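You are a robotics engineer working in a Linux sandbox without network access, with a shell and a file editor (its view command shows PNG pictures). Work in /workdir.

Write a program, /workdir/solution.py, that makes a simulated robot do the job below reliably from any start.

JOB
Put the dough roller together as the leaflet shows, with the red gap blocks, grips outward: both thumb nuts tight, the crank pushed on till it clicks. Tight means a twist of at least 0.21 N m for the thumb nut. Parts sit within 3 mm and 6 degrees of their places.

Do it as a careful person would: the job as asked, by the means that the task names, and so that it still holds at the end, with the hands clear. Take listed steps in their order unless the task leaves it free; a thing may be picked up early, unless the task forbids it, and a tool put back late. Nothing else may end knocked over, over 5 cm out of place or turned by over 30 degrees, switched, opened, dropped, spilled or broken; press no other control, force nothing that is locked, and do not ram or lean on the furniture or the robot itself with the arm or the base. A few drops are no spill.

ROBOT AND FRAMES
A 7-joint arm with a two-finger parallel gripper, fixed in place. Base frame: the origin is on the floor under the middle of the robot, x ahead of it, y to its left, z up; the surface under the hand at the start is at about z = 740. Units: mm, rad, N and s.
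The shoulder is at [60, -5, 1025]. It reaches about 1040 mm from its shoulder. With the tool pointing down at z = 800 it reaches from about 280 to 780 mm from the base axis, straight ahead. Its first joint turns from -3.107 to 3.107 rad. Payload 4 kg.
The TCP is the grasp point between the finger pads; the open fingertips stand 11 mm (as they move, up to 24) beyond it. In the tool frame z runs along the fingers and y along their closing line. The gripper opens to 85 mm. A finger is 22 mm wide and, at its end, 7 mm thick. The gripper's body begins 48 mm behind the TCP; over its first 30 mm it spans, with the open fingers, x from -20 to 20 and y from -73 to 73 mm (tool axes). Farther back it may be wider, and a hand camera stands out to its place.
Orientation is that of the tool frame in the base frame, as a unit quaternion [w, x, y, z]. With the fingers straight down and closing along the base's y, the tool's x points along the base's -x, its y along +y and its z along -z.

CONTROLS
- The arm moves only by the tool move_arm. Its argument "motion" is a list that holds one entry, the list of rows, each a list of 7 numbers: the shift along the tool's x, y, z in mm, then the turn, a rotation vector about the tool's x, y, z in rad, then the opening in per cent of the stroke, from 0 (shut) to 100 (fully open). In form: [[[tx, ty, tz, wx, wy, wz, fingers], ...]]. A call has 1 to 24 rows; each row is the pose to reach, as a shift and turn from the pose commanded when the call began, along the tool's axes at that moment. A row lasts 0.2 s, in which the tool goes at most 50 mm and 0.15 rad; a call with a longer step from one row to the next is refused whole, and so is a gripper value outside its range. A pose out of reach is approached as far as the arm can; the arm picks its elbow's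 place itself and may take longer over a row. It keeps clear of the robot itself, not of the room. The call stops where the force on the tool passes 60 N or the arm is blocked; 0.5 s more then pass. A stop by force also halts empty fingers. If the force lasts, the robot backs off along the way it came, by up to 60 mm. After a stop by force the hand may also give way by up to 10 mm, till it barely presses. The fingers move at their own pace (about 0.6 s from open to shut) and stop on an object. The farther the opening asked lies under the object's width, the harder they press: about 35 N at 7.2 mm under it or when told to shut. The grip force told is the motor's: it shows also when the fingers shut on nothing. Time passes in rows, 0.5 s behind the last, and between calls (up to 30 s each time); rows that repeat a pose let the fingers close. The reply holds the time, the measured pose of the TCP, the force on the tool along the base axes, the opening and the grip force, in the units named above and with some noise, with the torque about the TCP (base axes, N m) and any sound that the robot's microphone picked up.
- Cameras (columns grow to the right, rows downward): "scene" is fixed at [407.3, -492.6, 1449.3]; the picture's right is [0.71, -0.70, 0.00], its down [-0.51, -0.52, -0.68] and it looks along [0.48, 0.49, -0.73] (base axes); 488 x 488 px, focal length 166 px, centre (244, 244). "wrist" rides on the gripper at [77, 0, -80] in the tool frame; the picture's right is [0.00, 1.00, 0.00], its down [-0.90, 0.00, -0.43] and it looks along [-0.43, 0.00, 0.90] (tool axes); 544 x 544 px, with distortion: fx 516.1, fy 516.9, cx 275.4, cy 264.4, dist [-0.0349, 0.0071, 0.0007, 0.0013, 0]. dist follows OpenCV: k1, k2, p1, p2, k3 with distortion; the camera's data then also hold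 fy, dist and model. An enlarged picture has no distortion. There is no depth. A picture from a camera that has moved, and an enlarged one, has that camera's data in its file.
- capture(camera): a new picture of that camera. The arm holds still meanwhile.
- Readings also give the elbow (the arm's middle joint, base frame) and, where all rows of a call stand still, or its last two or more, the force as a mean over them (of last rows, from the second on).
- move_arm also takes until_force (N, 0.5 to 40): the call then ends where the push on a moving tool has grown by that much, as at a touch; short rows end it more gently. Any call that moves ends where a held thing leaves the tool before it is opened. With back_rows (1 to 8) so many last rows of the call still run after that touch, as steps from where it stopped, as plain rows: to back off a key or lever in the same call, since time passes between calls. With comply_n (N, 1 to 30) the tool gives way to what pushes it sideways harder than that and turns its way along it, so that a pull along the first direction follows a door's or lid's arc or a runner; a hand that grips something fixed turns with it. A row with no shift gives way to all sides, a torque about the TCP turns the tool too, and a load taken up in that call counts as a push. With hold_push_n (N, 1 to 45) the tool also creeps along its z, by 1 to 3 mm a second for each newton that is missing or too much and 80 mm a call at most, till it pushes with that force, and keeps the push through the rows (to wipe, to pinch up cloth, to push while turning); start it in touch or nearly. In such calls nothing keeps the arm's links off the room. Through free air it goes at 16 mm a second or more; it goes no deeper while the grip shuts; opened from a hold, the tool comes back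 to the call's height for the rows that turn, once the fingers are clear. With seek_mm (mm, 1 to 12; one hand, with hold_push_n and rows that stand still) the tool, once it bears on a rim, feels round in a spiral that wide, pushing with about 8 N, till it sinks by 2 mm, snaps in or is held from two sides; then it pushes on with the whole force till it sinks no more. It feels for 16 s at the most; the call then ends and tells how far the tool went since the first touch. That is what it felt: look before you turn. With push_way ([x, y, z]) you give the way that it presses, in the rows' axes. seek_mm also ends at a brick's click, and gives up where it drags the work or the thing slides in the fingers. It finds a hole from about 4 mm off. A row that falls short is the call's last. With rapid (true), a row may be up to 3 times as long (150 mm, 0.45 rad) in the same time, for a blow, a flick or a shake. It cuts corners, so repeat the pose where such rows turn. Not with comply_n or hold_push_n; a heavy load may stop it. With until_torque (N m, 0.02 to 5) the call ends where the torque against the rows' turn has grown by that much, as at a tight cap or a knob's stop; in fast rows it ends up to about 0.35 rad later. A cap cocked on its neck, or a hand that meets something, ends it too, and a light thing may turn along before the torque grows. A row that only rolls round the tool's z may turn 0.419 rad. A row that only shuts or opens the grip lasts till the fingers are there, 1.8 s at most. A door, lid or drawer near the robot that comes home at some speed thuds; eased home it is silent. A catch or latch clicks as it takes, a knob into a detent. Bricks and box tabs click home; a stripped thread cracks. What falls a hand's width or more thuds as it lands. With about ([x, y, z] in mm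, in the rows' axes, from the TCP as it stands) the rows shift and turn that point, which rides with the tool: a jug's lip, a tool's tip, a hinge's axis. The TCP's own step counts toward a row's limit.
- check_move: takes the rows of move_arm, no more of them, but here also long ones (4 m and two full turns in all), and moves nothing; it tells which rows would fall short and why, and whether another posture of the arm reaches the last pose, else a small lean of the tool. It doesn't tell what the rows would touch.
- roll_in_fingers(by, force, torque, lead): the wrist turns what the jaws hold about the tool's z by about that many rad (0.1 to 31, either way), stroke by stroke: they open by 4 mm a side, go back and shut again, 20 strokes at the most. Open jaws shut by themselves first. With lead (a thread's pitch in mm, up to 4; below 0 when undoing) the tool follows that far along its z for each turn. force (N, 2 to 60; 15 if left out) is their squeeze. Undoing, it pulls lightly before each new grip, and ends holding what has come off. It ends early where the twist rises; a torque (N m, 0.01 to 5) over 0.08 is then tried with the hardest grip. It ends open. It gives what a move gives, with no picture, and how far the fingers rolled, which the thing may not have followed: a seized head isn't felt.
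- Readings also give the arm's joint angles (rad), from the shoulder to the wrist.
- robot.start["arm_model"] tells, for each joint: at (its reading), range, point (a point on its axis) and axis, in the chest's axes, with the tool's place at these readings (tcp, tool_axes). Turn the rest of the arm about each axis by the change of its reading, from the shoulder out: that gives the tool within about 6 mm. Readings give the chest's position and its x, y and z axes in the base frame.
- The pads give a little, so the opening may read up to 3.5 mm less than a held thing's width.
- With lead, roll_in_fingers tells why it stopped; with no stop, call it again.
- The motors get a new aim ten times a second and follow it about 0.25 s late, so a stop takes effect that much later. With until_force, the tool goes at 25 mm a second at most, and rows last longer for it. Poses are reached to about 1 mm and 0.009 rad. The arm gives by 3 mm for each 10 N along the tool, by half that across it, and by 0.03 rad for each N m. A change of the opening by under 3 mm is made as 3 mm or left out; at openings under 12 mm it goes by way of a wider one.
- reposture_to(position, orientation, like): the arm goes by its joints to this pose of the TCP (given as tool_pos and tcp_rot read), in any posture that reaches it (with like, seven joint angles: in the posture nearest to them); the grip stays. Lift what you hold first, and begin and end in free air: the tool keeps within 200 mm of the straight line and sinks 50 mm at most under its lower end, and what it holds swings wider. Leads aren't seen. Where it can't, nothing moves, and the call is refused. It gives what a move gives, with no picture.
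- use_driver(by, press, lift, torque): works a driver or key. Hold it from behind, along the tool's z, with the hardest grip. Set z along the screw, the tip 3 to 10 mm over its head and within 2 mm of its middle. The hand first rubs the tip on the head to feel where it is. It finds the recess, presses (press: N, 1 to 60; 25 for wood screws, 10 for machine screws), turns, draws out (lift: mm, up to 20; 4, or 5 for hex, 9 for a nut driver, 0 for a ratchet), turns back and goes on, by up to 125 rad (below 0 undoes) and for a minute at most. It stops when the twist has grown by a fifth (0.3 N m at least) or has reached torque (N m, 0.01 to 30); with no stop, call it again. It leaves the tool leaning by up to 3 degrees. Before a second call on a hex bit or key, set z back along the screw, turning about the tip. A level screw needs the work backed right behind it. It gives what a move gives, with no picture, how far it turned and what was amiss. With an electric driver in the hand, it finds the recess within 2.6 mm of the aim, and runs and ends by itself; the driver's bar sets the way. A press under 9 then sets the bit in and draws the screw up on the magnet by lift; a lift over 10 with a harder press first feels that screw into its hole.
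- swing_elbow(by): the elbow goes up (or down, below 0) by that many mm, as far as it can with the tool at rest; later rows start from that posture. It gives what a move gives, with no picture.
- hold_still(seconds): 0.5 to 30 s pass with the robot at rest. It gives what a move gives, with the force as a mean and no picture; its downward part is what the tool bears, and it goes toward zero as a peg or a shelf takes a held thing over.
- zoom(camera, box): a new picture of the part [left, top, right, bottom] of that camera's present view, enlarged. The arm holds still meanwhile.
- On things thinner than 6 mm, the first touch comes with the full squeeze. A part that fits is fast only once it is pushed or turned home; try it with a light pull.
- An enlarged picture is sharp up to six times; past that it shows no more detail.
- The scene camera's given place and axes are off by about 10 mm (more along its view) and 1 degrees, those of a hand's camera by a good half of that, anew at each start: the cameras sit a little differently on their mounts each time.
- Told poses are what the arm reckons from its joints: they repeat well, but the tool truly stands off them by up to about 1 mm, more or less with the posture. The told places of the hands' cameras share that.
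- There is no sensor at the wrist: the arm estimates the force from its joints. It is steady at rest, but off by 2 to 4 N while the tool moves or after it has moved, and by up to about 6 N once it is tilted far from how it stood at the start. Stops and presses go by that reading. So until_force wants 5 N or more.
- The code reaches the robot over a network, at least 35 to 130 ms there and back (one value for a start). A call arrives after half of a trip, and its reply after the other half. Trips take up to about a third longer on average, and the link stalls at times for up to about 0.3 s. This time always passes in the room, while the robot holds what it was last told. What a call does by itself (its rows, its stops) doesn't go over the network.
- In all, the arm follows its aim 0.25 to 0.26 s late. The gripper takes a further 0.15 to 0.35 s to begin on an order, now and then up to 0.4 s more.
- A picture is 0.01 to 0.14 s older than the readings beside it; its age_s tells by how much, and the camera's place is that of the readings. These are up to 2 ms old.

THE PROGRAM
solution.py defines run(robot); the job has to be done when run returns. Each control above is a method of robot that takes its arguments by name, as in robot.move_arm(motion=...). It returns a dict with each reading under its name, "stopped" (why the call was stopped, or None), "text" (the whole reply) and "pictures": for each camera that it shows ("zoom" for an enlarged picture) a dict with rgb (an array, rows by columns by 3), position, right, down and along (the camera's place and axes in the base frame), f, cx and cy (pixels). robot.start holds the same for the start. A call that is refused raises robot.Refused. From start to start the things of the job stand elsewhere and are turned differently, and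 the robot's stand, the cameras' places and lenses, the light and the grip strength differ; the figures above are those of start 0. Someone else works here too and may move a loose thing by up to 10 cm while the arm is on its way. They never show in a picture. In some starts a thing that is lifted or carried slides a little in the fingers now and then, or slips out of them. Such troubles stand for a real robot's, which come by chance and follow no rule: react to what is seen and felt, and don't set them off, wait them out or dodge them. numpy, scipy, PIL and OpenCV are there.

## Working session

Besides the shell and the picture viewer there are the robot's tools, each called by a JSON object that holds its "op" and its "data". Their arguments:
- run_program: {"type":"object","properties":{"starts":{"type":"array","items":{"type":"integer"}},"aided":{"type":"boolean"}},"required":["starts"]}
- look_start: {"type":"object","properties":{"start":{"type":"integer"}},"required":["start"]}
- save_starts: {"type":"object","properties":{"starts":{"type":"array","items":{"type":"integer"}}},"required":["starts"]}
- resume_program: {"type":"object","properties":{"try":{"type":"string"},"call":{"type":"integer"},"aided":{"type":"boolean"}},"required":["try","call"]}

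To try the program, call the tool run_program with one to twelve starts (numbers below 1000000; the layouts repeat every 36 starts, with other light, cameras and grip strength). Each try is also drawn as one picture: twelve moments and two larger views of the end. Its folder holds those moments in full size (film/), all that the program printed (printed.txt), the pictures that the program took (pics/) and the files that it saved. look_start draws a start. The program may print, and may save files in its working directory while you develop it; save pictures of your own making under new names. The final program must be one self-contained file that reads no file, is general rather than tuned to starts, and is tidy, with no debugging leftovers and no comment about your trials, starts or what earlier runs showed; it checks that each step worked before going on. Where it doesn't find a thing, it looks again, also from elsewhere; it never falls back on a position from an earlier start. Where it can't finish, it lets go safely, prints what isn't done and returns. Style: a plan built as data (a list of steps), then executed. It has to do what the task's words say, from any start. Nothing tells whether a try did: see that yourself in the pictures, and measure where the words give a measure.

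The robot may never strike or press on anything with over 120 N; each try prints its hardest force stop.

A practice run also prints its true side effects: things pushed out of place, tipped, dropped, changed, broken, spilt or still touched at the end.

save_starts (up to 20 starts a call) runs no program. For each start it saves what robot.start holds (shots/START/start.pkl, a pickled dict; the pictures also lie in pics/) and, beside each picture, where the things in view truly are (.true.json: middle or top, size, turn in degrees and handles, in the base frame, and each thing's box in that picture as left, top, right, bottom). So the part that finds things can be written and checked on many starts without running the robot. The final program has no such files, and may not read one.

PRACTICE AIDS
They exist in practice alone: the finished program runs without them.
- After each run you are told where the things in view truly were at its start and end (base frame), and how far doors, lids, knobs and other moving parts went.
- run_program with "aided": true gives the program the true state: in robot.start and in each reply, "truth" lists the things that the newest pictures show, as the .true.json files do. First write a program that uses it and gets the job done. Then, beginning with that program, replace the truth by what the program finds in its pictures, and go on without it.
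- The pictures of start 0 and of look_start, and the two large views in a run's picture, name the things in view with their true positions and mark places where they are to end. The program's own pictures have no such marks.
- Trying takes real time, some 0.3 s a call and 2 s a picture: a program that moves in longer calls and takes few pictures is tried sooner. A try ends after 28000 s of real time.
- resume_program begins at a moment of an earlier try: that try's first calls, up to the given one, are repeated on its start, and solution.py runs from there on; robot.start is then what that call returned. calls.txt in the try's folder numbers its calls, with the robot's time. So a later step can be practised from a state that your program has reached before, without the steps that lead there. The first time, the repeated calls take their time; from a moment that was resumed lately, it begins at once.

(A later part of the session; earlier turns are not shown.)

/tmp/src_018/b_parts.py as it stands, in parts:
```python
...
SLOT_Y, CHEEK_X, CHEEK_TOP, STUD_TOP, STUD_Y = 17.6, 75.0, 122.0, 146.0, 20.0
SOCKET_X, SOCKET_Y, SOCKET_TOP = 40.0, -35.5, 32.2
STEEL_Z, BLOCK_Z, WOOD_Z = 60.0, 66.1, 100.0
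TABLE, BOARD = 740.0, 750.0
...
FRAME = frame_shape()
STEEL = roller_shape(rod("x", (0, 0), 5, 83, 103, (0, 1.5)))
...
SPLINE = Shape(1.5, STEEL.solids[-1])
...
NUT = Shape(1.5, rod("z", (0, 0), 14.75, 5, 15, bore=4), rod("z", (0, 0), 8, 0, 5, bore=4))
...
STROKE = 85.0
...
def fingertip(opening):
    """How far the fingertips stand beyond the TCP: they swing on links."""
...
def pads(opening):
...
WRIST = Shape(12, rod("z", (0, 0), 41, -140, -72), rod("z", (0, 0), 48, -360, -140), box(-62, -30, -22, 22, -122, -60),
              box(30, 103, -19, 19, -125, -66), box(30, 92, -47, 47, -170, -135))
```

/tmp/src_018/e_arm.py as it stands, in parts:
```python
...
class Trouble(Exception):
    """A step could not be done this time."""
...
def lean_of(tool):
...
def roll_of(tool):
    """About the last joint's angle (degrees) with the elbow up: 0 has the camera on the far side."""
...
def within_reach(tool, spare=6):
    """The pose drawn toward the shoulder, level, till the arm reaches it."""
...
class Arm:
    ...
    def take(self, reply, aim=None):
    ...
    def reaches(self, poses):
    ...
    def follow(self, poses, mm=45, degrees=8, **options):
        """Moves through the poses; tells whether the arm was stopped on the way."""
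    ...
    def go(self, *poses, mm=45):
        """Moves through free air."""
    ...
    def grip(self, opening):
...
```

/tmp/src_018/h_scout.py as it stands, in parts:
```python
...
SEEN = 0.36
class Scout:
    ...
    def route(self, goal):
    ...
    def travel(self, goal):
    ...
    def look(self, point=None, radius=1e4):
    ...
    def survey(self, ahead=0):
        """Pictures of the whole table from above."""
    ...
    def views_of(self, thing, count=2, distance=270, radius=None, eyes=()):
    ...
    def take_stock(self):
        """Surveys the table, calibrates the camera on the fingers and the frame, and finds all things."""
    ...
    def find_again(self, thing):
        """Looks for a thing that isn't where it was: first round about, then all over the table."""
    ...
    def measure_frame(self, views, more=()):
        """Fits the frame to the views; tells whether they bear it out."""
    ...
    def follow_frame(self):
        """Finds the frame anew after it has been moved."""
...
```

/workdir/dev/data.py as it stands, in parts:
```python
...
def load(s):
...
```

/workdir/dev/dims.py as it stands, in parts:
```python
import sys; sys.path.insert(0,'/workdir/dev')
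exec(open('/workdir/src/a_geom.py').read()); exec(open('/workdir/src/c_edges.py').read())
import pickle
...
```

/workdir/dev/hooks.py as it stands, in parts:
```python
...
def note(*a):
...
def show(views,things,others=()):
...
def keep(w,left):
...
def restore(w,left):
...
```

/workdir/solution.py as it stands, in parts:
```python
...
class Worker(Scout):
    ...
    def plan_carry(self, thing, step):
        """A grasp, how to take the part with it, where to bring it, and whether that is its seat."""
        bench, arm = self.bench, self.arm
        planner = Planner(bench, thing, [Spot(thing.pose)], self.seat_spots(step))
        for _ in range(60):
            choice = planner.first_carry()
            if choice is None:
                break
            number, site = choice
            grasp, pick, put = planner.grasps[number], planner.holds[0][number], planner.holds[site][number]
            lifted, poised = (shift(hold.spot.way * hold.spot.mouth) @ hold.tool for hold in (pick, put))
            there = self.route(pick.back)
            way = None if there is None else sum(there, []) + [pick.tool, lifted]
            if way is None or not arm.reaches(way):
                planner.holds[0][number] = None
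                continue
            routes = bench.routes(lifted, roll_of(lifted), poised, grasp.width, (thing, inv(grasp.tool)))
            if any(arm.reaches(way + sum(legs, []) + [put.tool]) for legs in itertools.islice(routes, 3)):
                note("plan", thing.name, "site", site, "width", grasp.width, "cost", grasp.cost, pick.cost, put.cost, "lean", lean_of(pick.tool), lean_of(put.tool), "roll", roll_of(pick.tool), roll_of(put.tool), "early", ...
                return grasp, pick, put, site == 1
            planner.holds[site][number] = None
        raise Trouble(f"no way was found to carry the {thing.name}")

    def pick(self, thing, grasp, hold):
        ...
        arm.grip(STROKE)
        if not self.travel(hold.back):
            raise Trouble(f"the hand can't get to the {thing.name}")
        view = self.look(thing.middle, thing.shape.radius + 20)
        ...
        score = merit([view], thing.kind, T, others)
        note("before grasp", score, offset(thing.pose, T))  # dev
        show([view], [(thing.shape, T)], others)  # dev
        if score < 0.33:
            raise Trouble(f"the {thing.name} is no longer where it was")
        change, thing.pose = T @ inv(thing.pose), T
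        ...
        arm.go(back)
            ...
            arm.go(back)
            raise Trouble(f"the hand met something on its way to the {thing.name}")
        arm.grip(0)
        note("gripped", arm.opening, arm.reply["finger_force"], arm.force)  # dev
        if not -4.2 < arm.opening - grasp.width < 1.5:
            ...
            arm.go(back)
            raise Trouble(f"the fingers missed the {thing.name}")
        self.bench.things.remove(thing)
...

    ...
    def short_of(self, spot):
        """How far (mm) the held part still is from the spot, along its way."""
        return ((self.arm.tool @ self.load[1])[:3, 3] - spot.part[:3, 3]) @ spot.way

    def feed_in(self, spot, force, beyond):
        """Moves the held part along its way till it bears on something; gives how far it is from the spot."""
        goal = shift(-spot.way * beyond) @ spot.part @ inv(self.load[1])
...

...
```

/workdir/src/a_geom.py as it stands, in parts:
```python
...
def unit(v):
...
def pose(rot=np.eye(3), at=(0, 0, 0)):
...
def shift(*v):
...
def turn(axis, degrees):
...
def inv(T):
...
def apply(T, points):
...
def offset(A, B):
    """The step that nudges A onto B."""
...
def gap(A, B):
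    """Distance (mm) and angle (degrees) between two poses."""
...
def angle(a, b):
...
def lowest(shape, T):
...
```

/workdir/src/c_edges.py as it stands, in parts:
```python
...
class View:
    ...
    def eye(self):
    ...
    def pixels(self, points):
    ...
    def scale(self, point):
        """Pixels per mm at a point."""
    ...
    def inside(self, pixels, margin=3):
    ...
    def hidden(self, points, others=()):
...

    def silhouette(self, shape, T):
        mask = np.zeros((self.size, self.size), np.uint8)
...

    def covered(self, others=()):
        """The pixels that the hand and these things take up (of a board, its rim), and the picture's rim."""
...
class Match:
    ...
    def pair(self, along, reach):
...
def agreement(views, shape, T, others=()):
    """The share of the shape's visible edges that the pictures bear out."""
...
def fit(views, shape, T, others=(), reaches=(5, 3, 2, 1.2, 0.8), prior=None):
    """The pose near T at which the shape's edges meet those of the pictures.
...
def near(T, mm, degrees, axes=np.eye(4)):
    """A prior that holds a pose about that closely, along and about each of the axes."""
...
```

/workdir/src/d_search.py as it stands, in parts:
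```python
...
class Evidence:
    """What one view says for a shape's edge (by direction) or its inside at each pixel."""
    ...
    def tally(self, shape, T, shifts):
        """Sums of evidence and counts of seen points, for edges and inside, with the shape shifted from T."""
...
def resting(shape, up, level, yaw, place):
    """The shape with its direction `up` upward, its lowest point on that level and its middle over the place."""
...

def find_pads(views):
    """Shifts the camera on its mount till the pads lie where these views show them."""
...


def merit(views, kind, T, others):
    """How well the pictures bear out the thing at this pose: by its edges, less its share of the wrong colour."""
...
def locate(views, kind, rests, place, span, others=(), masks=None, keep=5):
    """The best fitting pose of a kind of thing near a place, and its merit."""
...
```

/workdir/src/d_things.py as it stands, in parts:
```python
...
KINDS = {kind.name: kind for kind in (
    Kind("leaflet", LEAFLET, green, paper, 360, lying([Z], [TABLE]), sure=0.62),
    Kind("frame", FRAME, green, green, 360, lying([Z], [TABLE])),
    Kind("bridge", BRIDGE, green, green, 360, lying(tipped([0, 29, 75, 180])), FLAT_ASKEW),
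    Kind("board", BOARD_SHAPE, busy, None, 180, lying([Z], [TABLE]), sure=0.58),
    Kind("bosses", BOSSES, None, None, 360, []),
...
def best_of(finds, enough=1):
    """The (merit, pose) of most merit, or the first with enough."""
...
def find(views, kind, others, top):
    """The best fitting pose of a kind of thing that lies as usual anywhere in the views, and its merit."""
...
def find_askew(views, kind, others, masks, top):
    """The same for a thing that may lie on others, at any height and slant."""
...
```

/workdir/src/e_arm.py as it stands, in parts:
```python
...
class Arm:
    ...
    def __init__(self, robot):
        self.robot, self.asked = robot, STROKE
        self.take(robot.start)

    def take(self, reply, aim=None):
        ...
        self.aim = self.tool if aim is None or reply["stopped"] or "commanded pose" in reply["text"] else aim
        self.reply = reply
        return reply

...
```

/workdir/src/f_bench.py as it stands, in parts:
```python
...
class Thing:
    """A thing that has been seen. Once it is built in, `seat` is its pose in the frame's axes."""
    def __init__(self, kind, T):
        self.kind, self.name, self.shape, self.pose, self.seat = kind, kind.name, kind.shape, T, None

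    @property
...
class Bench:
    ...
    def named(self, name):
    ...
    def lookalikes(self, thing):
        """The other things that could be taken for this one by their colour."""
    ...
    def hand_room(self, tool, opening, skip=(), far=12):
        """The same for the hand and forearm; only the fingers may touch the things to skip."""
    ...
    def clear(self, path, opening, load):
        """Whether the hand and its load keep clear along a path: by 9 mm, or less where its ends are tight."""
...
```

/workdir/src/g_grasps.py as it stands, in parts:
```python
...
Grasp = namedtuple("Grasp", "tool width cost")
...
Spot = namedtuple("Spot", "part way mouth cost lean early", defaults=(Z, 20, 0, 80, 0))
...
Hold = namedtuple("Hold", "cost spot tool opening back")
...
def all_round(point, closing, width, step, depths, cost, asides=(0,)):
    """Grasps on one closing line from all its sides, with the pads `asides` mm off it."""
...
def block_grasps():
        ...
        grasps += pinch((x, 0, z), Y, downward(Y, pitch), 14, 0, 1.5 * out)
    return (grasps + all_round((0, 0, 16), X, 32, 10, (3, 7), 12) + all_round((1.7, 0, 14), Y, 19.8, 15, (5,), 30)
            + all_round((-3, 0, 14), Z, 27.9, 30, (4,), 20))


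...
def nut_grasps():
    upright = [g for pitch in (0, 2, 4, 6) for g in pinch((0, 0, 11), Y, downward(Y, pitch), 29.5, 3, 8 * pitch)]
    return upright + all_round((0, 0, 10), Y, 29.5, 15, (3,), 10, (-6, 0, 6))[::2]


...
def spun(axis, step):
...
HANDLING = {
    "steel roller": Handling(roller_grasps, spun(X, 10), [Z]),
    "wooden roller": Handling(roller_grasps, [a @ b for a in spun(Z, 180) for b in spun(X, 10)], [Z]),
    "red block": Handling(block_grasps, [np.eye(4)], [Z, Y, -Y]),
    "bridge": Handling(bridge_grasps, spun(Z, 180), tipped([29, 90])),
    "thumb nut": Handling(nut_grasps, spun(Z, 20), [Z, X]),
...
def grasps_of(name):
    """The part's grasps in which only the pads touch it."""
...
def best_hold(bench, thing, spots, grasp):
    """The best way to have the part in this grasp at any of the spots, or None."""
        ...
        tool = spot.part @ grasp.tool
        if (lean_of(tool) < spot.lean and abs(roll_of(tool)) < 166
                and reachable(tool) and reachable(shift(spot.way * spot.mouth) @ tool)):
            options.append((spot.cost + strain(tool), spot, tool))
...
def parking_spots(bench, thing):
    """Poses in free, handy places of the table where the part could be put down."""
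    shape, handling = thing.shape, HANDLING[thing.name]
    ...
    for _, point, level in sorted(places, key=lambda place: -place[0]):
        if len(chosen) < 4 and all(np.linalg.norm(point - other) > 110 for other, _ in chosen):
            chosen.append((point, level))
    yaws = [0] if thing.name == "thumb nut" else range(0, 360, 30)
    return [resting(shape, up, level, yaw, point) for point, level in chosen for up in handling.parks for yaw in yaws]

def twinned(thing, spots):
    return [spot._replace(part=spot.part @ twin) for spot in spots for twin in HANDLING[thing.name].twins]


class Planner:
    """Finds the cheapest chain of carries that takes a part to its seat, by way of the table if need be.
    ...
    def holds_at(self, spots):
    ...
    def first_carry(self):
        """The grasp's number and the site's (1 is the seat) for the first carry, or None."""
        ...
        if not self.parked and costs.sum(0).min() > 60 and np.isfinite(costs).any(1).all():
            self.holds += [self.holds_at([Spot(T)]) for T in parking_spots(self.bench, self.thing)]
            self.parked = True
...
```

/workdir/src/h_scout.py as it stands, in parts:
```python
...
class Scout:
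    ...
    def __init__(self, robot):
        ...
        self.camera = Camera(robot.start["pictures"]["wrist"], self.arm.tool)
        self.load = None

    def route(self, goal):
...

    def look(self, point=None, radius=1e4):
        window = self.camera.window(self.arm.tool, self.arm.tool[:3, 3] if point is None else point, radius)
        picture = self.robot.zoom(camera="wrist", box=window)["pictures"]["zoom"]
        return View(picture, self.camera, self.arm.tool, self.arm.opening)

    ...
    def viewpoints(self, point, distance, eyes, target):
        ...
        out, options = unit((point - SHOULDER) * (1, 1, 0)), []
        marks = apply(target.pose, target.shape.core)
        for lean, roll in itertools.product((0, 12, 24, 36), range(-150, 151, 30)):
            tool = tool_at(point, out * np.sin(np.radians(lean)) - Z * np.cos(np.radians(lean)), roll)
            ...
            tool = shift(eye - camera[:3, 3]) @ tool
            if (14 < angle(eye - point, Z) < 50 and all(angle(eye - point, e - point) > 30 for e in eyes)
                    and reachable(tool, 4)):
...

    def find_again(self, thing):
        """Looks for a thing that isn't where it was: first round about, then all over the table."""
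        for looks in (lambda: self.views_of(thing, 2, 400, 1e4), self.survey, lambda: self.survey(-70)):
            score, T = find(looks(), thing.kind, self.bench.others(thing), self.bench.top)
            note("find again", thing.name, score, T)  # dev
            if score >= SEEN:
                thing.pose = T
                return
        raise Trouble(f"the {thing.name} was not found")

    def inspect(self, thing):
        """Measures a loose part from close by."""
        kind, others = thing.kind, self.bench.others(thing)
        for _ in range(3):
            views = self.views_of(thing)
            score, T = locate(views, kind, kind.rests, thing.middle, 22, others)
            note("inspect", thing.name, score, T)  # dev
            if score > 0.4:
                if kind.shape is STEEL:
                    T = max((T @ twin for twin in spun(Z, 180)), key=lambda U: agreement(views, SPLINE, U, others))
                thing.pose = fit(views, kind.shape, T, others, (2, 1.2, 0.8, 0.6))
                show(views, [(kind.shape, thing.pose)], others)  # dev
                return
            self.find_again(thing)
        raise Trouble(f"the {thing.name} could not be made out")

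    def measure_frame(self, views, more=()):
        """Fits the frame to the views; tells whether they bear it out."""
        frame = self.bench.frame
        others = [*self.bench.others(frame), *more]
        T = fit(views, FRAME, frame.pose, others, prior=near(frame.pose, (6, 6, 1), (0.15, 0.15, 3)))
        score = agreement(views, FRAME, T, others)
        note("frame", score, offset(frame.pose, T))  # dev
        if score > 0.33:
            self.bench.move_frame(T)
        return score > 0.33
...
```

```bash
cd /workdir; cat > dev/ed.py <<'E'
def sub(f,a,b,n=1):
    f='/workdir/src/'+f; s=open(f).read(); assert a in s,(f,a); open(f,'w').write(s.replace(a,b,n))
def cut(f,a,b,new):
    f='/workdir/src/'+f; s=open(f).read(); i=s.index(a); j=s.index(b,i) if b else len(s); open(f,'w').write(s[:i]+new+s[j:])
E
cd dev; python - <<'E'
from ed import *
f='g_grasps.py'
sub(f,'''    return (grasps + all_round((0, 0, 16), X, 32, 10, (3, 7), 12) + all_round((1.7, 0, 14), Y, 19.8, 15, (5,), 30)
            + all_round((-3, 0, 14), Z, 27.9, 30, (4,), 20))''','''    return (grasps + all_round((0, 0, 16), X, 32, 10, (3, 7), 12) + all_round((0, 0, 16), X, 32, 15, (3,), 12, (-6, 6))
            + all_round((1.7, 0, 14), Y, 19.8, 15, (4,), 30, (-5, 5)) + all_round((-3, 0, 14), Z, 27.9, 15, (3,), 20))''')
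sub(f,'''        if (lean_of(tool) < spot.lean and abs(roll_of(tool)) < 166
                and reachable''','''        if (lean_of(tool) < spot.lean and lowest(WRIST, tool) > TABLE + 4 and abs(roll_of(tool)) < 166
                and reachable''')
sub(f,'"""Poses in free, handy places','"""Spots in free, handy places')
sub(f,'len(chosen) < 4','len(chosen) < 3')
cut(f,'    yaws = [0] if','\n\n\ndef twinned','''    return [Spot(resting(shape, up, level + 2, yaw, point), early=2) for point, level in chosen for up in handling.parks
            for yaw in range(0, 360, 360 if shape is NUT and up[2] == 1 else 40)]''')
sub(f,'self.holds_at([Spot(T)]) for T in parking_spots','self.holds_at([spot]) for spot in parking_spots')
f='h_scout.py'
cut(f,'    def find_again','    def measure_frame','''    def find_again(self, thing):
        """Looks for a thing that isn't where it was: first round about, then all over the table."""
        bench, kind = self.bench, thing.kind
        others, best = bench.others(thing), (0, None)
        for looks in (lambda: self.views_of(thing, 3, 400, 1e4), self.survey, lambda: self.survey(-70)):
            views = looks()
            best = best_of([best, find(views, kind, others, bench.top)])
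            note("find again", thing.name, *best)  # dev
            if best[0] < kind.sure + 0.1:
                best = best_of([best, find_askew(views, kind, others, bench.lookalikes(thing), bench.top)])
                note("find askew", thing.name, *best)  # dev
            if best[0] >= SEEN:
                break
        if best[0] < SEEN / 2:
            raise Trouble(f"the {thing.name} was not found")
        thing.pose = best[1]

    def inspect(self, thing):
        """Measures a loose part from close by."""
        kind, others = thing.kind, self.bench.others(thing)
        for _ in range(3):
            views = self.views_of(thing)
            rests = [*kind.rests, (thing.pose[2, :3], lowest(kind.shape, thing.pose))]
            score, T = locate(views, kind, rests, thing.middle, 22, others, self.bench.lookalikes(thing))
            note("inspect", thing.name, score, T)  # dev
            if score > 0.4:
                if kind.shape is STEEL:
                    T = max((T @ twin for twin in spun(Z, 180)), key=lambda U: agreement(views, SPLINE, U, others))
                thing.pose = fit(views, kind.shape, T, others, (2, 1.2, 0.8, 0.6))
                show(views, [(kind.shape, thing.pose)], others)  # dev
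                return
            self.find_again(thing)
        raise Trouble(f"the {thing.name} could not be made out")

''')
sub(f,'def measure_frame(self, views, more=()):','def measure_frame(self, views):')
sub(f,'others = [*self.bench.others(frame), *more]','others = self.bench.others(frame)')
sub(f,'''            if (14 < angle''','''            if (14 < angle''')
sub(f,'''        marks = apply(target.pose, target.shape.core)
''','''        marks = apply(target.pose, target.shape.core)
''')
sub(f,'''    def look(self, point=None, radius=1e4):
''','''    def look(self, point=None, radius=1e4):
        if self.load is not None:
            self.load[0].pose = self.arm.tool @ self.load[1]
''')
E
cat > ../src/i_work.py <<'E'


# ---------------------------------------------------------------- handling the parts

NUDGES = [(0, 0), (1.3, 0), (-1.3, 0), (0, 1.4), (0, -1.4), (2.5, 1), (-2.5, -1), (-1, 2.5), (1, -2.5)]
THREAD_PITCH, NUT_TORQUE = 1.25, 0.36


class Carrier(Scout):
    """Picks parts up, keeps track of them in the fingers, and puts them down."""

    def seat_spots(self, step):
        frame = self.bench.frame.pose
        way = frame[:3, :3] @ step.way
        return [Spot(shift(way * early) @ frame @ seat, way, step.mouth - early, early / 2, step.lean, early)
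                for seat in step.seats for early in step.early]

    def plan_carry(self, thing, step):
        """A grasp, how to take the part with it, where to bring it, and whether that is its seat."""
        bench, arm = self.bench, self.arm
        planner = Planner(bench, thing, self.seat_spots(step))
        for _ in range(120):
            choice = planner.first_carry()
            if choice is None:
                break
            number, site = choice
            grasp, pick, put = planner.grasps[number], planner.holds[0][number], planner.holds[site][number]
            lifted, poised = (shift(hold.spot.way * hold.spot.mouth) @ hold.tool for hold in (pick, put))
            there = self.route(pick.back)
            way = None if there is None else sum(there, []) + [pick.tool, lifted]
            if way is None or not arm.reaches(way):
                planner.holds[0][number] = None
                continue
            routes = bench.routes(lifted, roll_of(lifted), poised, grasp.width, (thing, inv(grasp.tool)))
            if any(arm.reaches(way + sum(legs, []) + [put.tool]) for legs in itertools.islice(routes, 3)):
                note("plan", thing.name, "site", site, "width", grasp.width, "cost", float(grasp.cost), pick.cost, put.cost, "lean", lean_of(pick.tool), lean_of(put.tool), "roll", roll_of(pick.tool), roll_of(put.tool), "early", put.spot.early, "open", pick.opening, put.opening, "tries", _)  # dev
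                return grasp, pick, put, site == 1
            planner.holds[site][number] = None
        raise Trouble(f"no way was found to carry the {thing.name}")

    def take_hold(self, thing, grasp, hold):
        arm, others = self.arm, self.bench.others(thing)
        if not self.travel(hold.back):
            raise Trouble(f"the hand can't get to the {thing.name}")
        view = self.look(thing.middle, thing.shape.radius + 20)
        T = fit([view], thing.shape, thing.pose, others, (3, 2, 1.2, 0.8, 0.6), near(thing.pose, 1, 1.5))
        score = merit([view], thing.kind, T, others)
        note("before grasp", score, offset(thing.pose, T))  # dev
        show([view], [(thing.shape, T)], others)  # dev
        if score < 0.25 and view.shows(thing.shape, thing.pose, others):
            raise Trouble(f"the {thing.name} is no longer where it was")
        change = T @ inv(thing.pose) if score >= 0.25 else np.eye(4)
        thing.pose, tool, back = change @ thing.pose, change @ hold.tool, change @ hold.back
        arm.asked = hold.opening
        arm.go(back)
        arm.grip(hold.opening)
        if arm.follow([tool], 8, until_force=9) and gap(arm.tool, tool)[0] > 2:
            arm.go(back)
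            raise Trouble(f"the hand met something on its way to the {thing.name}")
        arm.grip(0)
        note("gripped", arm.opening, arm.reply["finger_force"], arm.force)  # dev
        self.load, self.width = (thing, inv(arm.tool) @ thing.pose), grasp.width
        if not self.holding() or arm.opening > grasp.width + 1.5:
            self.let_go(hold)
            raise Trouble(f"the fingers missed the {thing.name}")

    def holding(self):
        return self.load is not None and self.arm.opening > max(self.width - 8, self.width / 2)

    def lift(self, spot):
        arm = self.arm
        if arm.follow([shift(spot.way * spot.mouth) @ arm.aim], 12, until_force=22) or not self.holding():
            raise Trouble(f"the {self.load[0].name} didn't come along")
        note("lifted", arm.opening, arm.force)  # dev

    def measure_load(self, view):
        """Finds how the part sits in the fingers now, also if it has slid in them."""
        (thing, held), tool = self.load, self.arm.tool
        shape, others = thing.shape, self.bench.others(thing)
        if not self.holding():
            raise Trouble(f"the {thing.name} has slipped out")

        def settled(T, reaches):
            T = fit([view], shape, T, others, reaches, near(T, (3, 1, 3), (3, 6, 2), tool))
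            return merit([view], thing.kind, T, others), T

        best = settled(tool @ held, (4, 2.5, 1.5, 1, 0.6))
        note("in hand", best[0], offset(held, inv(tool) @ best[1]))  # dev
        if best[0] < 0.6:
            slid = best_of(settled(T, (2.5, 1.5, 1, 0.6)) for T in search_in_hand(view, thing.kind, held))
            note("slid?", slid[0], offset(held, inv(tool) @ slid[1]))  # dev
            best = slid if slid[0] > best[0] + 0.08 else best
        if best[0] > 0.25:
            self.load, thing.pose = (thing, inv(tool) @ best[1]), best[1]

    def hold_for(self, spots):
        """The best way to bring the part, as it sits in the fingers, to any of the spots, or None."""
        thing, held = self.load
        return best_hold(self.bench, thing, twinned(thing, spots), Grasp(inv(held), self.width, 0))

    def poise(self, hold, step=None):
        """Brings the held part just before its spot, set right by pictures; gives the hold as it stands then."""
        arm, bench, thing = self.arm, self.bench, self.load[0]
        for _ in range(3):
            spot, before = hold.spot, bench.frame.pose
            if not self.travel(shift(spot.way * spot.mouth) @ hold.tool):
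                break
            view = self.look()
            self.measure_load(view)
            if step is not None and self.measure_frame([view]):
                change = bench.frame.pose @ inv(before)
                spot = spot._replace(part=change @ spot.part, way=change[:3, :3] @ spot.way)
            show([view], [(thing.shape, thing.pose), (FRAME, bench.frame.pose)], bench.others(bench.frame))  # dev
            tool = spot.part @ inv(self.load[1])
            if max(gap(tool, hold.tool)) < 4:
                return hold._replace(spot=spot)
            hold = self.hold_for([spot] if step is None else self.seat_spots(step))
            note("new hold", None if hold is None else hold.cost)  # dev
            if hold is None:
                break
        raise Trouble(f"the {thing.name} can't be brought to its place")

    def short_of(self, spot):
        """How far (mm) the held part still is from the spot, along its way."""
        return ((self.arm.tool @ self.load[1])[:3, 3] - spot.part[:3, 3]) @ spot.way

    def feed_in(self, spot, force, beyond):
        """Moves the held part along its way till it bears on something; gives how far it is from the spot."""
        self.arm.follow([shift(-spot.way * beyond) @ spot.part @ inv(self.load[1])], 5, until_force=force)
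        note("fed in", self.short_of(spot), self.arm.force, self.arm.reply["stopped"])  # dev
        if not self.holding():
            raise Trouble(f"the {self.load[0].name} has slipped out")
        return self.short_of(spot)

    def let_go(self, hold):
        arm, (thing, held) = self.arm, self.load
        thing.pose, self.load = arm.tool @ held, None
        arm.grip(hold.opening)
        arm.follow([shift(hold.back[:3, 3] - hold.tool[:3, 3]) @ arm.aim], 15)
        self.open_wide()

    def open_wide(self):
        if self.arm.asked < STROKE and self.bench.hand_room(self.arm.tool, STROKE) > 4:
            self.arm.grip(STROKE)

    def put_down(self, hold):
        hold = self.poise(hold)
        self.feed_in(hold.spot, 7, 1)
        self.let_go(hold)

    def free_hand(self):
        """After trouble: puts a held part down in a free place, and opens the fingers clear of things."""
        arm, bench = self.arm, self.bench
        if self.holding():
            thing = self.load[0]
            try:
                hold = self.hold_for(parking_spots(bench, thing)) or self.hold_for([self.origin])
                if hold is not None:
                    self.put_down(hold)
            except Trouble:
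                pass
        if self.holding():
            arm.follow([shift(0, 0, TABLE - lowest(thing.shape, arm.tool @ self.load[1])) @ arm.aim], 8, until_force=7)
            self.let_go(Hold(0, None, arm.aim, arm.opening + 10, arm.aim @ shift(0, 0, -50)))
        elif self.load is not None:
            thing, held = self.load
            thing.pose, self.load = arm.tool @ held, None
            thing.pose = shift(0, 0, TABLE + 10 - lowest(thing.shape, thing.pose)) @ thing.pose
            arm.grip(self.width + 8)
            arm.follow([within_reach(shift(0, 0, 40) @ arm.aim)], 15, until_force=15)
        self.open_wide()


class Fitter(Carrier):
    """Builds the parts in. Each of the skills `lower`, `screw_on` and `push_on` begins with the part before its seat."""

    def enter(self, hold, step, force):
        """Feeds the held part in till its guides have it, feeling round if it bears on a rim; gives the spot so found."""
        arm, frame = self.arm, self.bench.frame.pose[:3, :3]
        across = frame @ (np.c_[X, Y] if step.way[2] else np.c_[Z, Y])
        for nudge in NUDGES:
            spot = hold.spot._replace(part=shift(across @ nudge) @ hold.spot.part)
            if self.short_of(spot) + spot.early > step.guided:
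                arm.go(shift(spot.way * spot.mouth) @ spot.part @ inv(self.load[1]), mm=10)
            short = self.feed_in(spot, force, 0 if spot.early else 2.5)
            if short + spot.early < step.guided:
                return spot
            arm.go(shift(spot.way * (spot.mouth - short)) @ arm.aim, mm=10)
            self.measure_load(self.look())
        raise Trouble(f"the {self.load[0].name} doesn't go in")

    def lower(self, hold, step):
        spot = self.enter(hold, step, 9)
        if self.short_of(spot) > 3:
            self.feed_in(spot, 12, 0)
        self.let_go(hold)

    def screw_on(self, hold, step):
        arm, nut = self.arm, self.load[0]
        spot = self.enter(hold, step, 7)
        for _ in range(6):
            short = self.short_of(spot)
            reply = arm.take(self.robot.roll_in_fingers(by=31, force=20, torque=NUT_TORQUE, lead=THREAD_PITCH))
            note("rolled", self.short_of(spot), reply["text"])  # dev
            if reply["stopped"] or self.short_of(spot) > short - 0.3:
                break
        nut.fast = "torque asked" in (reply["stopped"] or "")
        self.let_go(hold)

    def push_on(self, hold, step):
        arm, crank = self.arm, self.load[0]
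        arm.heard.clear()
        spot = self.enter(hold, step, 10)
        for force, beyond in ((20, 3), (30, 6), (30, 9)):
            if not arm.heard:
                self.feed_in(spot, force, beyond)
        note("pushed", arm.heard)  # dev
        crank.fast = any("snap" in sound or "click" in sound for sound in arm.heard)
        arm.follow([shift(spot.way * max(self.short_of(spot), 0)) @ spot.part @ inv(self.load[1])], 3)
        self.let_go(hold)

    def misfit(self, thing, step):
        """How far (mm) the part is from its seat: along the way in, and else (with 2 degrees of lean for a mm)."""
        T = inv(self.bench.frame.pose) @ thing.pose
        misfits = []
        for seat in step.seats:
            off = T[:3, 3] - seat[:3, 3]
            lean = min(angle(T[:3, :3] @ step.axis, (seat @ twin)[:3, :3] @ step.axis) for twin in HANDLING[thing.name].twins)
            misfits.append((max(np.linalg.norm(np.cross(off, step.way)), lean / 2), off @ step.way))
        across, along = min(misfits)
        return along, across

    def look_at_seat(self, thing, step):
        """Measures the part if it sits in its seat or on the way into it; tells whether it does."""
        bench = self.bench
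        views = self.views_of(thing, 2, 300, 140)
        if not self.measure_frame(views):
            self.follow_frame()
        frame, others = bench.frame.pose, bench.others(thing)
        guesses = [frame @ shift(step.way * out) @ seat for seat in step.seats for out in range(0, step.mouth, 6)]
        poses = [fit(views, thing.shape, T, others, (4, 2, 1.2, 0.8), near(T, 5, 8)) for T in guesses]
        score, T = best_of((merit(views, thing.kind, T, others), T) for T in poses)
        if score > 0.33:
            thing.pose = T
        note("at seat?", thing.name, score, *map(float, self.misfit(thing, step)))  # dev
        show(views, [(thing.shape, thing.pose), (FRAME, frame)], bench.others(bench.frame))  # dev
        return score > 0.33

    def sits(self, thing, step):
        along, across = self.misfit(thing, step)
        return abs(along) < 2.6 and across < 2.8 and (thing.fast or step.finish is Fitter.lower)

    def advance(self, thing, step):
        """Takes the part to its seat and fits it, or to a place from where it can be taken better."""
        along, across = self.misfit(thing, step)
        if along < step.guided and across < 2.8 and step.finish is not Fitter.lower:
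            spots = twinned(thing, [Spot(thing.pose, self.bench.frame.pose[:3, :3] @ step.way, 0, 0, step.lean)])
            holds = [(grasp, best_hold(self.bench, thing, spots, grasp)) for grasp in grasps_of(thing.name)]
            holds = [(grasp, hold) for grasp, hold in holds if hold is not None]
            if holds:
                grasp, hold = min(holds, key=lambda pair: pair[0].cost + pair[1].cost)
                self.take_hold(thing, grasp, hold)
                seat = hold.spot._replace(part=shift(-hold.spot.way * along) @ thing.pose, mouth=step.mouth)
                self.origin = hold.spot
                return step.finish(self, hold._replace(spot=seat), step)
        grasp, pick, put, to_seat = self.plan_carry(thing, step)
        thing.pose, self.origin = pick.spot.part, pick.spot
        self.take_hold(thing, grasp, pick)
        self.lift(pick.spot)
        if to_seat:
            step.finish(self, self.poise(put, step), step)
        else:
            self.put_down(put)

    def build_in(self, step):
        """Does one step of the plan, and sees that the part sits."""
        bench = self.bench
        loose = [thing for thing in bench.named(step.part) if thing.seat is None]
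        if not loose:
            loose = [Thing(KINDS[step.part], shift(0, 0, 200) @ bench.frame.pose)]
            self.find_again(loose[0])
            bench.things += loose
        thing = min(loose, key=lambda thing: np.linalg.norm(thing.middle - bench.frame.middle))
        complaint = f"the {step.part} doesn't sit"
        for _ in range(9):
            try:
                along, across = self.misfit(thing, step)
                if not (across < 25 and along < step.mouth + 25 and self.look_at_seat(thing, step)):
                    self.inspect(thing)
                if self.sits(thing, step):
                    thing.seat = inv(bench.frame.pose) @ thing.pose
                    return
                self.advance(thing, step)
            except Trouble as trouble:
                note("TROUBLE", trouble, self.arm.tool)  # dev
                complaint = str(trouble)
                self.free_hand()
        raise Trouble(complaint)
E
cat > ../src/j_plan.py <<'E'


# ---------------------------------------------------------------- the plan

# seats: the part's right poses in the frame's axes; axis: its own axis whose lean tells whether it sits square;
# it goes in against `way` by the skill `finish`, from `mouth` mm out, and its guides have it from `guided` mm on;
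# early: how far before the seat it may be let go to slide home; lean: the most that the tool may lean
Step = namedtuple("Step", "title part seats axis finish mouth guided way early lean", defaults=(Z, (0,), 80))
ENDS = ((1, "crank side"), (-1, "other side"))
PLAN = [
    Step("steel roller into the slots", "steel roller", [shift(0, SLOT_Y, STEEL_Z)], X, Fitter.lower, 74, 30),
    *(Step(f"red gap block into its slot, grip outward, {end}", "red block",
           [shift(side * 81.6, SLOT_Y, BLOCK_Z) @ turn(Z, 90 - 90 * side)], unit([1, 0, 1]), Fitter.lower, 61, 44,
           early=(0, 10, 20, 30, 40)) for side, end in ENDS),
    Step("wooden roller into the slots", "wooden roller", [shift(0, SLOT_Y, WOOD_Z)], X, Fitter.lower, 34, 12),
    Step("bridge onto the studs", "bridge", [shift(0, SLOT_Y, CHEEK_TOP)], Z, Fitter.lower, 29, 11),
    *(Step(f"thumb nut tight on its stud, {end}", "thumb nut", [shift(side * CHEEK_X, SLOT_Y - side * STUD_Y, 130)], Z,
           Fitter.screw_on, 21, 11, lean=7) for side, end in ENDS),
    Step("feed table into its sockets", "feed table", [shift(0, SOCKET_Y, 14)], Z, Fitter.lower, 23, 11),
    Step("crank pushed on till it clicks", "crank", [shift(107.7, SLOT_Y, STEEL_Z) @ twin for twin in spun(X, 15)], X,
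         Fitter.push_on, 23, 11, way=X),
]


def run(robot):
    worker, left = Fitter(robot), list(PLAN)
    try:
        if not restore(worker, left):  # dev
            worker.take_stock()
        while left:
            keep(worker, left)  # dev
            worker.build_in(left[0])
            left.pop(0)
    except (Trouble, robot.Refused) as trouble:
        print(f"Stopped: {trouble}. Not done: {'; '.join(step.title for step in left)}.")
E
python - <<'E'
from ed import *
sub('f_bench.py','''        self.kind, self.name, self.shape, self.pose, self.seat = kind, kind.name, kind.shape, T, None
''','''        self.kind, self.name, self.shape = kind, kind.name, kind.shape
        self.pose, self.seat, self.fast = T, None, False
''')
sub('h_scout.py','        self.load = None\n','        self.load, self.width, self.origin = None, 0, None\n')
sub('e_arm.py','self.robot, self.asked = robot, STROKE','self.robot, self.asked, self.heard = robot, STROKE, []')
sub('e_arm.py','        self.reply = reply\n','''        self.heard += [line for line in reply["text"].splitlines() if line.startswith("heard")]
        self.reply = reply
''')
sub('c_edges.py','    def silhouette(self','''    def shows(self, shape, T, others):
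        """Whether a fair part of the shape would be seen at this pose."""
        points = apply(T, shape.core)
        return (self.inside(self.pixels(points)) & ~self.hidden(points, others)).mean() > 0.25

    def silhouette(self''')
sub('d_search.py','def find_pads','''def search_in_hand(view, kind, held):
    """The likeliest poses of a held thing that may have slid and turned between the pads."""
    ticks = np.arange(-18, 18.1, 1.5)
    shifts = np.array([(x, 0, z) for x in ticks for z in ticks]) @ view.tool[:3, :3].T
    pinched = view.tool @ shift(0, 0, fingertip(view.opening) - 8)
    evidence = Evidence(view, kind.tint, ~view.covered(), 1.2 * view.scale(pinched[:3, 3]))
    found = []
    for degrees in range(-36, 37, 3):
        T = pinched @ turn(Y, degrees) @ inv(pinched) @ view.tool @ held
        sums, seen = evidence.tally(kind.shape, T, shifts)
        score = (sums / (seen + 0.2)) @ (1, 0.5)
        found.append((score.max(), shift(shifts[score.argmax()]) @ T))
    return [T for _, T in sorted(found, key=lambda entry: -entry[0])[:8]]


def find_pads''')
E
cd ..; sed -i "s/if n!='check_move' and 'sound' in r\['text'\].lower(): note('SOUND',\[l for l in r\['text'\].split('\\\\n') if 'sound' in l.lower()\])/if 'heard' in r['text']: note('SOUND',[l for l in r['text'].split('\\\\n') if 'heard' in l])/" dev/hooks.py; grep -n SOUND dev/hooks.py; sed -i 's/Worker/Fitter/g' dev/plan.py; cd dev; python t14.py 2>&1 | head -14; cd ..; python dev/build.py dev
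```

```text
60:            if 'heard' in r['text']: note('SOUND',[l for l in r['text'].split('\n') if 'heard' in l])
{'steel roller': 54, 'wooden roller': 54, 'red block': 424, 'bridge': 336, 'thumb nut': 80, 'feed table': 144, 'crank': 192}
[0. 1. 0.]
  none [0, 122]
[0. 1. 0.]
  red block w32 site1 cost 8 18 lean 30 60 up [ 0. -0.  1.] [534.  57. 816.] 2s
[-0. -0. -1.]
  none [53, 122, 109, 66, 116, 80, 120, 96]
[1. 0. 0.]
  red block w19.8 site6 cost 18 13 lean 30 60 up [0. 0. 1.] [ 366. -438.  742.] 39s
  red block w14 site1 cost 4 3 lean 20 20 up [ 0. -0.  1.] [534.  57. 806.] 2s
(array([0., 0., 1.]), 20, 1.0, 80, 0) [('leaflet', 26), ('frame', 4), ('board', 42), ('steel roller', 42)]
32 20 33 [('frame', -5)]
32 20 -147 [('frame', -5)]
32 20 33 [('frame', -5)]
1906 lines
```

```bash
cd /workdir/dev; python - <<'E'
from ed import *
sub('g_grasps.py','X, 32, 15, (3,), 12, (-6, 6))','X, 32, 10, (3,), 12, (-6, 6))')
sub('g_grasps.py','Y, 29.5, 15, (3,), 10, (-6, 0, 6))','Y, 29.5, 10, (3,), 10, (-6, 0, 6))')
E
cd ..; python dev/build.py dev
```

```text
1906 lines
```

{"op": "run_program", "data": {"starts": [0,1,2,4,9,13,15,32]}}

```text
start 0: the program ran to its end; ended at 183 s after 111 calls; force stops 8, the hardest at 65 N; side effects: none; picture: runs/019_start0/film.png
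truly, at the start (base frame, mm): dough roller frame middle [535.0, -82.0, 813.0], turned 77.0 degrees; steel roller middle [664.0, -340.0, 768.0], turned 0.0 degrees; wooden roller middle [589.0, -350.0, 768.0], turned 0.0 degrees; feed table middle [437.0, -354.0, 770.0], turned -38.0 degrees; red gap block middle [454.0, 133.0, 764.0], turned 53.0 degrees; red gap block middle [555.0, 111.0, 750.0], turned 170.0 degrees; top bridge middle [452.0, 262.0, 765.0], turned -83.0 degrees; thumb nut middle [687.0, 147.0, 757.0], turned -149.0 degrees; thumb nut middle [628.0, 68.0, 747.0], turned 101.0 degrees; roller crank middle [554.0, 247.0, 761.0], turned -178.0 degrees; crank board middle [570.0, 244.0, 745.0], turned 92.0 degrees; dough roller leaflet middle [305.0, -63.0, 873.0], turned 92.0 degrees; blue gap block middle [614.0, 277.0, 763.0], turned -88.0 degrees; blue gap block middle [612.0, 334.0, 763.0], turned 92.0 degrees
truly, at the end (base frame, mm): dough roller frame middle [535.0, -82.0, 813.0], turned 77.0 degrees; steel roller middle [521.0, -68.0, 800.0], turned 167.0 degrees; wooden roller middle [589.0, -350.0, 768.0], turned 0.0 degrees; feed table middle [437.0, -354.0, 770.0], turned -38.0 degrees; red gap block middle [454.0, 133.0, 764.0], turned 53.0 degrees; red gap block middle [318.0, 450.0, 750.0], turned 80.0 degrees; top bridge middle [452.0, 262.0, 765.0], turned -83.0 degrees; roller crank middle [554.0, 247.0, 761.0], turned -178.0 degrees; crank board middle [570.0, 244.0, 745.0], turned 92.0 degrees
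Stopped: stopped in row 2: the force on the tool passed its limit at 65 N (the readings are from after the stop). Not done: red gap block into its slot, grip outward, crank side; red gap block into its slot, grip outward, other side; wooden roller into the slots; bridge onto the studs; thumb nut tight on its stud, crank side; thumb nut tight on its stud, other side; feed table into its sockets; crank pushed on till it clicks.

start 1: the program ran to its end; ended at 967 s after 463 calls; force stops 0; side effects: none; picture: runs/019_start1/film.png
truly, at the start (base frame, mm): dough roller frame middle [649.0, -39.0, 813.0], turned 86.0 degrees; steel roller middle [664.0, -294.0, 768.0], turned 3.0 degrees; wooden roller middle [590.0, -308.0, 768.0], turned 4.0 degrees; feed table middle [545.0, -407.0, 768.0], turned -53.0 degrees; red gap block middle [548.0, 403.0, 764.0], turned -164.0 degrees; top bridge middle [427.0, 382.0, 760.0], turned -74.0 degrees; roller crank middle [552.0, 306.0, 761.0], turned -177.0 degrees; roller board middle [570.0, -300.0, 755.0], turned 93.0 degrees; dough roller leaflet middle [302.0, -9.0, 873.0], turned 92.0 degrees
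truly, at the end (base frame, mm): dough roller frame middle [649.0, -39.0, 813.0], turned 86.0 degrees; steel roller middle [632.0, -29.0, 800.0], turned -4.0 degrees; wooden roller middle [631.0, -38.0, 840.0], turned -4.0 degrees; feed table middle [684.0, -41.0, 793.0], turned 86.0 degrees; red gap block middle [636.0, 43.0, 820.0], turned 86.0 degrees; top bridge middle [631.0, -38.0, 861.0], turned 86.0 degrees; thumb nut middle [607.0, -112.0, 877.0], turned -174.0 degrees; thumb nut middle [656.0, 35.0, 877.0], turned -111.0 degrees; roller crank middle [640.0, 81.0, 781.0], turned -4.0 degrees; crank board middle [568.0, 303.0, 745.0], turned 93.0 degrees; dough roller leaflet middle [302.0, -9.0, 873.0], turned 92.0 degrees; roller board middle [570.0, -300.0, 755.0], turned 93.0 degrees

start 2: the program ran to its end; ended at 903 s after 371 calls; force stops 0; side effects: none; picture: runs/019_start2/film.png
truly, at the start (base frame, mm): dough roller frame middle [538.0, -65.0, 813.0], turned -64.0 degrees; steel roller middle [664.0, -387.0, 768.0], turned 0.0 degrees; wooden roller middle [589.0, -398.0, 768.0], turned 0.0 degrees; feed table middle [470.0, -425.0, 789.0], turned -170.0 degrees; red gap block middle [489.0, 243.0, 764.0], turned -111.0 degrees; red gap block middle [573.0, 256.0, 764.0], turned 79.0 degrees; top bridge middle [404.0, 223.0, 755.0], turned 88.0 degrees; roller crank middle [555.0, 183.0, 761.0], turned 180.0 degrees; blue gap block middle [615.0, 269.0, 763.0], turned 90.0 degrees; crank board middle [570.0, 180.0, 745.0], turned 90.0 degrees; blue gap block middle [615.0, 211.0, 763.0], turned -90.0 degrees
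truly, at the end (base frame, mm): dough roller frame middle [538.0, -65.0, 813.0], turned -64.0 degrees; steel roller middle [559.0, -66.0, 800.0], turned -154.0 degrees; wooden roller middle [554.0, -58.0, 840.0], turned 26.0 degrees; feed table middle [413.0, 378.0, 758.0], turned -101.0 degrees; top bridge middle [554.0, -58.0, 861.0], turned -64.0 degrees; thumb nut middle [569.0, -133.0, 877.0], turned -18.0 degrees; thumb nut middle [539.0, 19.0, 877.0], turned -83.0 degrees; roller crank middle [555.0, 183.0, 761.0], turned 180.0 degrees; crank board middle [570.0, 180.0, 745.0], turned 90.0 degrees
Stopped: a pose was out of reach. Not done: feed table into its sockets; crank pushed on till it clicks.

start 4: the program ran to its end; ended at 910 s after 427 calls; force stops 0; side effects: none; picture: runs/019_start4/film.png
truly, at the start (base frame, mm): dough roller frame middle [528.0, 7.0, 813.0], turned -122.0 degrees; steel roller middle [664.0, -240.0, 768.0], turned 0.0 degrees; wooden roller middle [589.0, -250.0, 768.0], turned 0.0 degrees; feed table middle [476.0, -309.0, 789.0], turned -15.0 degrees; red gap block middle [542.0, 244.0, 764.0], turned 63.0 degrees; red gap block middle [659.0, 401.0, 764.0], turned -69.0 degrees; top bridge middle [472.0, 330.0, 765.0], turned 90.0 degrees; thumb nut middle [734.0, 184.0, 747.0], turned -34.0 degrees; thumb nut middle [680.0, 294.0, 757.0], turned -43.0 degrees; roller crank middle [554.0, 333.0, 761.0], turned 180.0 degrees; roller board middle [570.0, -240.0, 755.0], turned 90.0 degrees; dough roller leaflet middle [305.0, 40.0, 873.0], turned 90.0 degrees
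truly, at the end (base frame, mm): dough roller frame middle [528.0, 7.0, 813.0], turned -122.0 degrees; steel roller middle [538.0, -10.0, 800.0], turned -32.0 degrees; wooden roller middle [544.0, -2.0, 840.0], turned 148.0 degrees; feed table middle [498.0, 26.0, 793.0], turned 58.0 degrees; red gap block middle [500.0, -71.0, 820.0], turned -122.0 degrees; red gap block middle [587.0, 68.0, 820.0], turned 58.0 degrees; top bridge middle [543.0, -2.0, 861.0], turned 58.0 degrees; thumb nut middle [486.0, -55.0, 877.0], turned -147.0 degrees; thumb nut middle [600.0, 51.0, 877.0], turned -153.0 degrees; roller crank middle [496.0, -113.0, 800.0], turned -32.0 degrees; roller board middle [569.0, -240.0, 755.0], turned 90.0 degrees; dough roller leaflet middle [305.0, 40.0, 873.0], turned 90.0 degrees

start 9: the program ran to its end; ended at 1191 s after 555 calls; force stops 0; side effects: none; picture: runs/019_start9/film.png
truly, at the start (base frame, mm): dough roller frame middle [661.0, 84.0, 813.0], turned -90.0 degrees; steel roller middle [538.0, 409.0, 768.0], turned 178.0 degrees; wooden roller middle [613.0, 416.0, 768.0], turned 178.0 degrees; feed table middle [754.0, 297.0, 762.0], turned -97.0 degrees; red gap block middle [514.0, -239.0, 764.0], turned -169.0 degrees; red gap block middle [647.0, -82.0, 764.0], turned -111.0 degrees; top bridge middle [732.0, -165.0, 765.0], turned -90.0 degrees; thumb nut middle [558.0, -115.0, 757.0], turned -104.0 degrees; thumb nut middle [475.0, -121.0, 747.0], turned 149.0 degrees; roller crank middle [650.0, -169.0, 761.0], turned 0.0 degrees
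truly, at the end (base frame, mm): dough roller frame middle [660.0, 84.0, 813.0], turned -90.0 degrees; steel roller middle [677.0, 75.0, 800.0], turned 180.0 degrees; wooden roller middle [678.0, 85.0, 840.0], turned 180.0 degrees; feed table middle [625.0, 85.0, 793.0], turned -90.0 degrees; red gap block middle [678.0, 167.0, 820.0], turned 90.0 degrees; red gap block middle [678.0, 3.0, 820.0], turned -90.0 degrees; top bridge middle [678.0, 84.0, 861.0], turned 90.0 degrees; thumb nut middle [658.0, 9.0, 877.0], turned -180.0 degrees; thumb nut middle [698.0, 159.0, 877.0], turned 133.0 degrees; roller crank middle [676.0, -35.0, 782.0], turned 180.0 degrees; blue gap block middle [589.0, -197.0, 763.0], turned 90.0 degrees; crank board middle [634.0, -165.0, 745.0], turned -90.0 degrees; blue gap block middle [590.0, -255.0, 763.0], turned -90.0 degrees; dough roller leaflet middle [899.0, 129.0, 873.0], turned -91.0 degrees

start 13: the program ran to its end; ended at 869 s after 372 calls; force stops 0; side effects: none; picture: runs/019_start13/film.png
truly, at the start (base frame, mm): dough roller frame middle [562.0, 182.0, 813.0], turned -63.0 degrees; steel roller middle [538.0, 469.0, 768.0], turned -180.0 degrees; wooden roller middle [613.0, 479.0, 768.0], turned -180.0 degrees; feed table middle [717.0, 441.0, 789.0], turned -93.0 degrees; red gap block middle [611.0, 1.0, 764.0], turned -96.0 degrees; red gap block middle [768.0, 3.0, 764.0], turned 110.0 degrees; top bridge middle [750.0, -149.0, 760.0], turned 93.0 degrees; thumb nut middle [546.0, 27.0, 757.0], turned -19.0 degrees; thumb nut middle [453.0, -4.0, 747.0], turned 73.0 degrees; roller crank middle [646.0, -83.0, 761.0], turned 0.0 degrees
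truly, at the end (base frame, mm): dough roller frame middle [562.0, 182.0, 813.0], turned -63.0 degrees; steel roller middle [581.0, 181.0, 800.0], turned -153.0 degrees; wooden roller middle [576.0, 190.0, 840.0], turned 27.0 degrees; feed table middle [531.0, 167.0, 793.0], turned -63.0 degrees; red gap block middle [614.0, 117.0, 820.0], turned -63.0 degrees; red gap block middle [540.0, 263.0, 820.0], turned 117.0 degrees; top bridge middle [578.0, 190.0, 861.0], turned 117.0 degrees; thumb nut middle [593.0, 114.0, 877.0], turned 58.0 degrees; thumb nut middle [561.0, 266.0, 877.0], turned 123.0 degrees; roller crank middle [631.0, 84.0, 781.0], turned -155.0 degrees; dough roller leaflet middle [896.0, 216.0, 873.0], turned -90.0 degrees; crank board middle [630.0, -80.0, 745.0], turned -90.0 degrees; blue gap block middle [585.0, -111.0, 763.0], turned 90.0 degrees; blue gap block middle [585.0, -169.0, 763.0], turned -90.0 degrees; roller board middle [632.0, 469.0, 755.0], turned -90.0 degrees

start 15: the program ran to its end; ended at 933 s after 407 calls; force stops 0; side effects: none; picture: runs/019_start15/film.png
truly, at the start (base frame, mm): dough roller frame middle [730.0, -48.0, 813.0], turned 145.0 degrees; steel roller middle [759.0, -320.0, 768.0], turned -1.0 degrees; wooden roller middle [684.0, -329.0, 768.0], turned -1.0 degrees; feed table middle [605.0, -245.0, 789.0], turned -65.0 degrees; red gap block middle [656.0, 163.0, 764.0], turned 69.0 degrees; red gap block middle [686.0, 107.0, 754.0], turned 121.0 degrees; top bridge middle [572.0, 230.0, 765.0], turned 90.0 degrees; thumb nut middle [846.0, 157.0, 747.0], turned -55.0 degrees; thumb nut middle [750.0, 146.0, 757.0], turned 142.0 degrees; roller crank middle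 [655.0, 233.0, 761.0], turned 180.0 degrees; dough roller leaflet middle [407.0, 45.0, 873.0], turned 92.0 degrees; crank board middle [670.0, 230.0, 745.0], turned 90.0 degrees; blue gap block middle [715.0, 261.0, 763.0], turned -90.0 degrees; blue gap block middle [715.0, 319.0, 763.0], turned 90.0 degrees
truly, at the end (base frame, mm): dough roller frame middle [731.0, -48.0, 813.0], turned 146.0 degrees; steel roller middle [713.0, -57.0, 800.0], turned -124.0 degrees; wooden roller middle [721.0, -63.0, 840.0], turned 56.0 degrees; feed table middle [751.0, -19.0, 793.0], turned -34.0 degrees; red gap block middle [653.0, -17.0, 820.0], turned 146.0 degrees; top bridge middle [720.0, -62.0, 861.0], turned -34.0 degrees; thumb nut middle [772.0, -121.0, 877.0], turned -124.0 degrees; thumb nut middle [670.0, -4.0, 877.0], turned -125.0 degrees; roller crank middle [612.0, -11.0, 800.0], turned -124.0 degrees; dough roller leaflet middle [407.0, 45.0, 873.0], turned 92.0 degrees; crank board middle [670.0, 230.0, 745.0], turned 90.0 degrees; blue gap block middle [715.0, 261.0, 763.0], turned -90.0 degrees; blue gap block middle [715.0, 319.0, 763.0], turned 90.0 degrees; roller board middle [665.0, -318.0, 755.0], turned 89.0 degrees

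start 32: the program ran to its end; ended at 1107 s after 474 calls; force stops 0; side effects: none; picture: runs/019_start32/film.png
truly, at the start (base frame, mm): dough roller frame middle [627.0, -88.0, 813.0], turned -150.0 degrees; steel roller middle [714.0, -340.0, 768.0], turned 0.0 degrees; wooden roller middle [639.0, -350.0, 768.0], turned 0.0 degrees; feed table middle [445.0, -355.0, 762.0], turned 54.0 degrees; red gap block middle [574.0, 100.0, 753.0], turned -95.0 degrees; red gap block middle [597.0, 175.0, 764.0], turned 23.0 degrees; top bridge middle [509.0, 341.0, 760.0], turned 6.0 degrees; thumb nut middle [817.0, 165.0, 747.0], turned -14.0 degrees; thumb nut middle [750.0, 114.0, 752.0], turned 18.0 degrees; roller crank middle [596.0, 245.0, 761.0], turned 178.0 degrees; dough roller leaflet middle [355.0, -60.0, 873.0], turned 90.0 degrees; crank board middle [612.0, 241.0, 745.0], turned 88.0 degrees; blue gap block middle [658.0, 270.0, 763.0], turned -92.0 degrees; blue gap block middle [660.0, 328.0, 763.0], turned 88.0 degrees
truly, at the end (base frame, mm): dough roller frame middle [627.0, -88.0, 813.0], turned -150.0 degrees; steel roller middle [628.0, -108.0, 800.0], turned -60.0 degrees; wooden roller middle [636.0, -103.0, 840.0], turned 120.0 degrees; feed table middle [609.0, -57.0, 793.0], turned -150.0 degrees; red gap block middle [566.0, -144.0, 820.0], turned -151.0 degrees; top bridge middle [637.0, -103.0, 861.0], turned 30.0 degrees; thumb nut middle [711.0, -82.0, 877.0], turned -106.0 degrees; thumb nut middle [561.0, -124.0, 877.0], turned 0.0 degrees; roller crank middle [543.0, -180.0, 799.0], turned -60.0 degrees; dough roller leaflet middle [355.0, -60.0, 873.0], turned 90.0 degrees; roller board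 middle [620.0, -340.0, 755.0], turned 90.0 degrees
```

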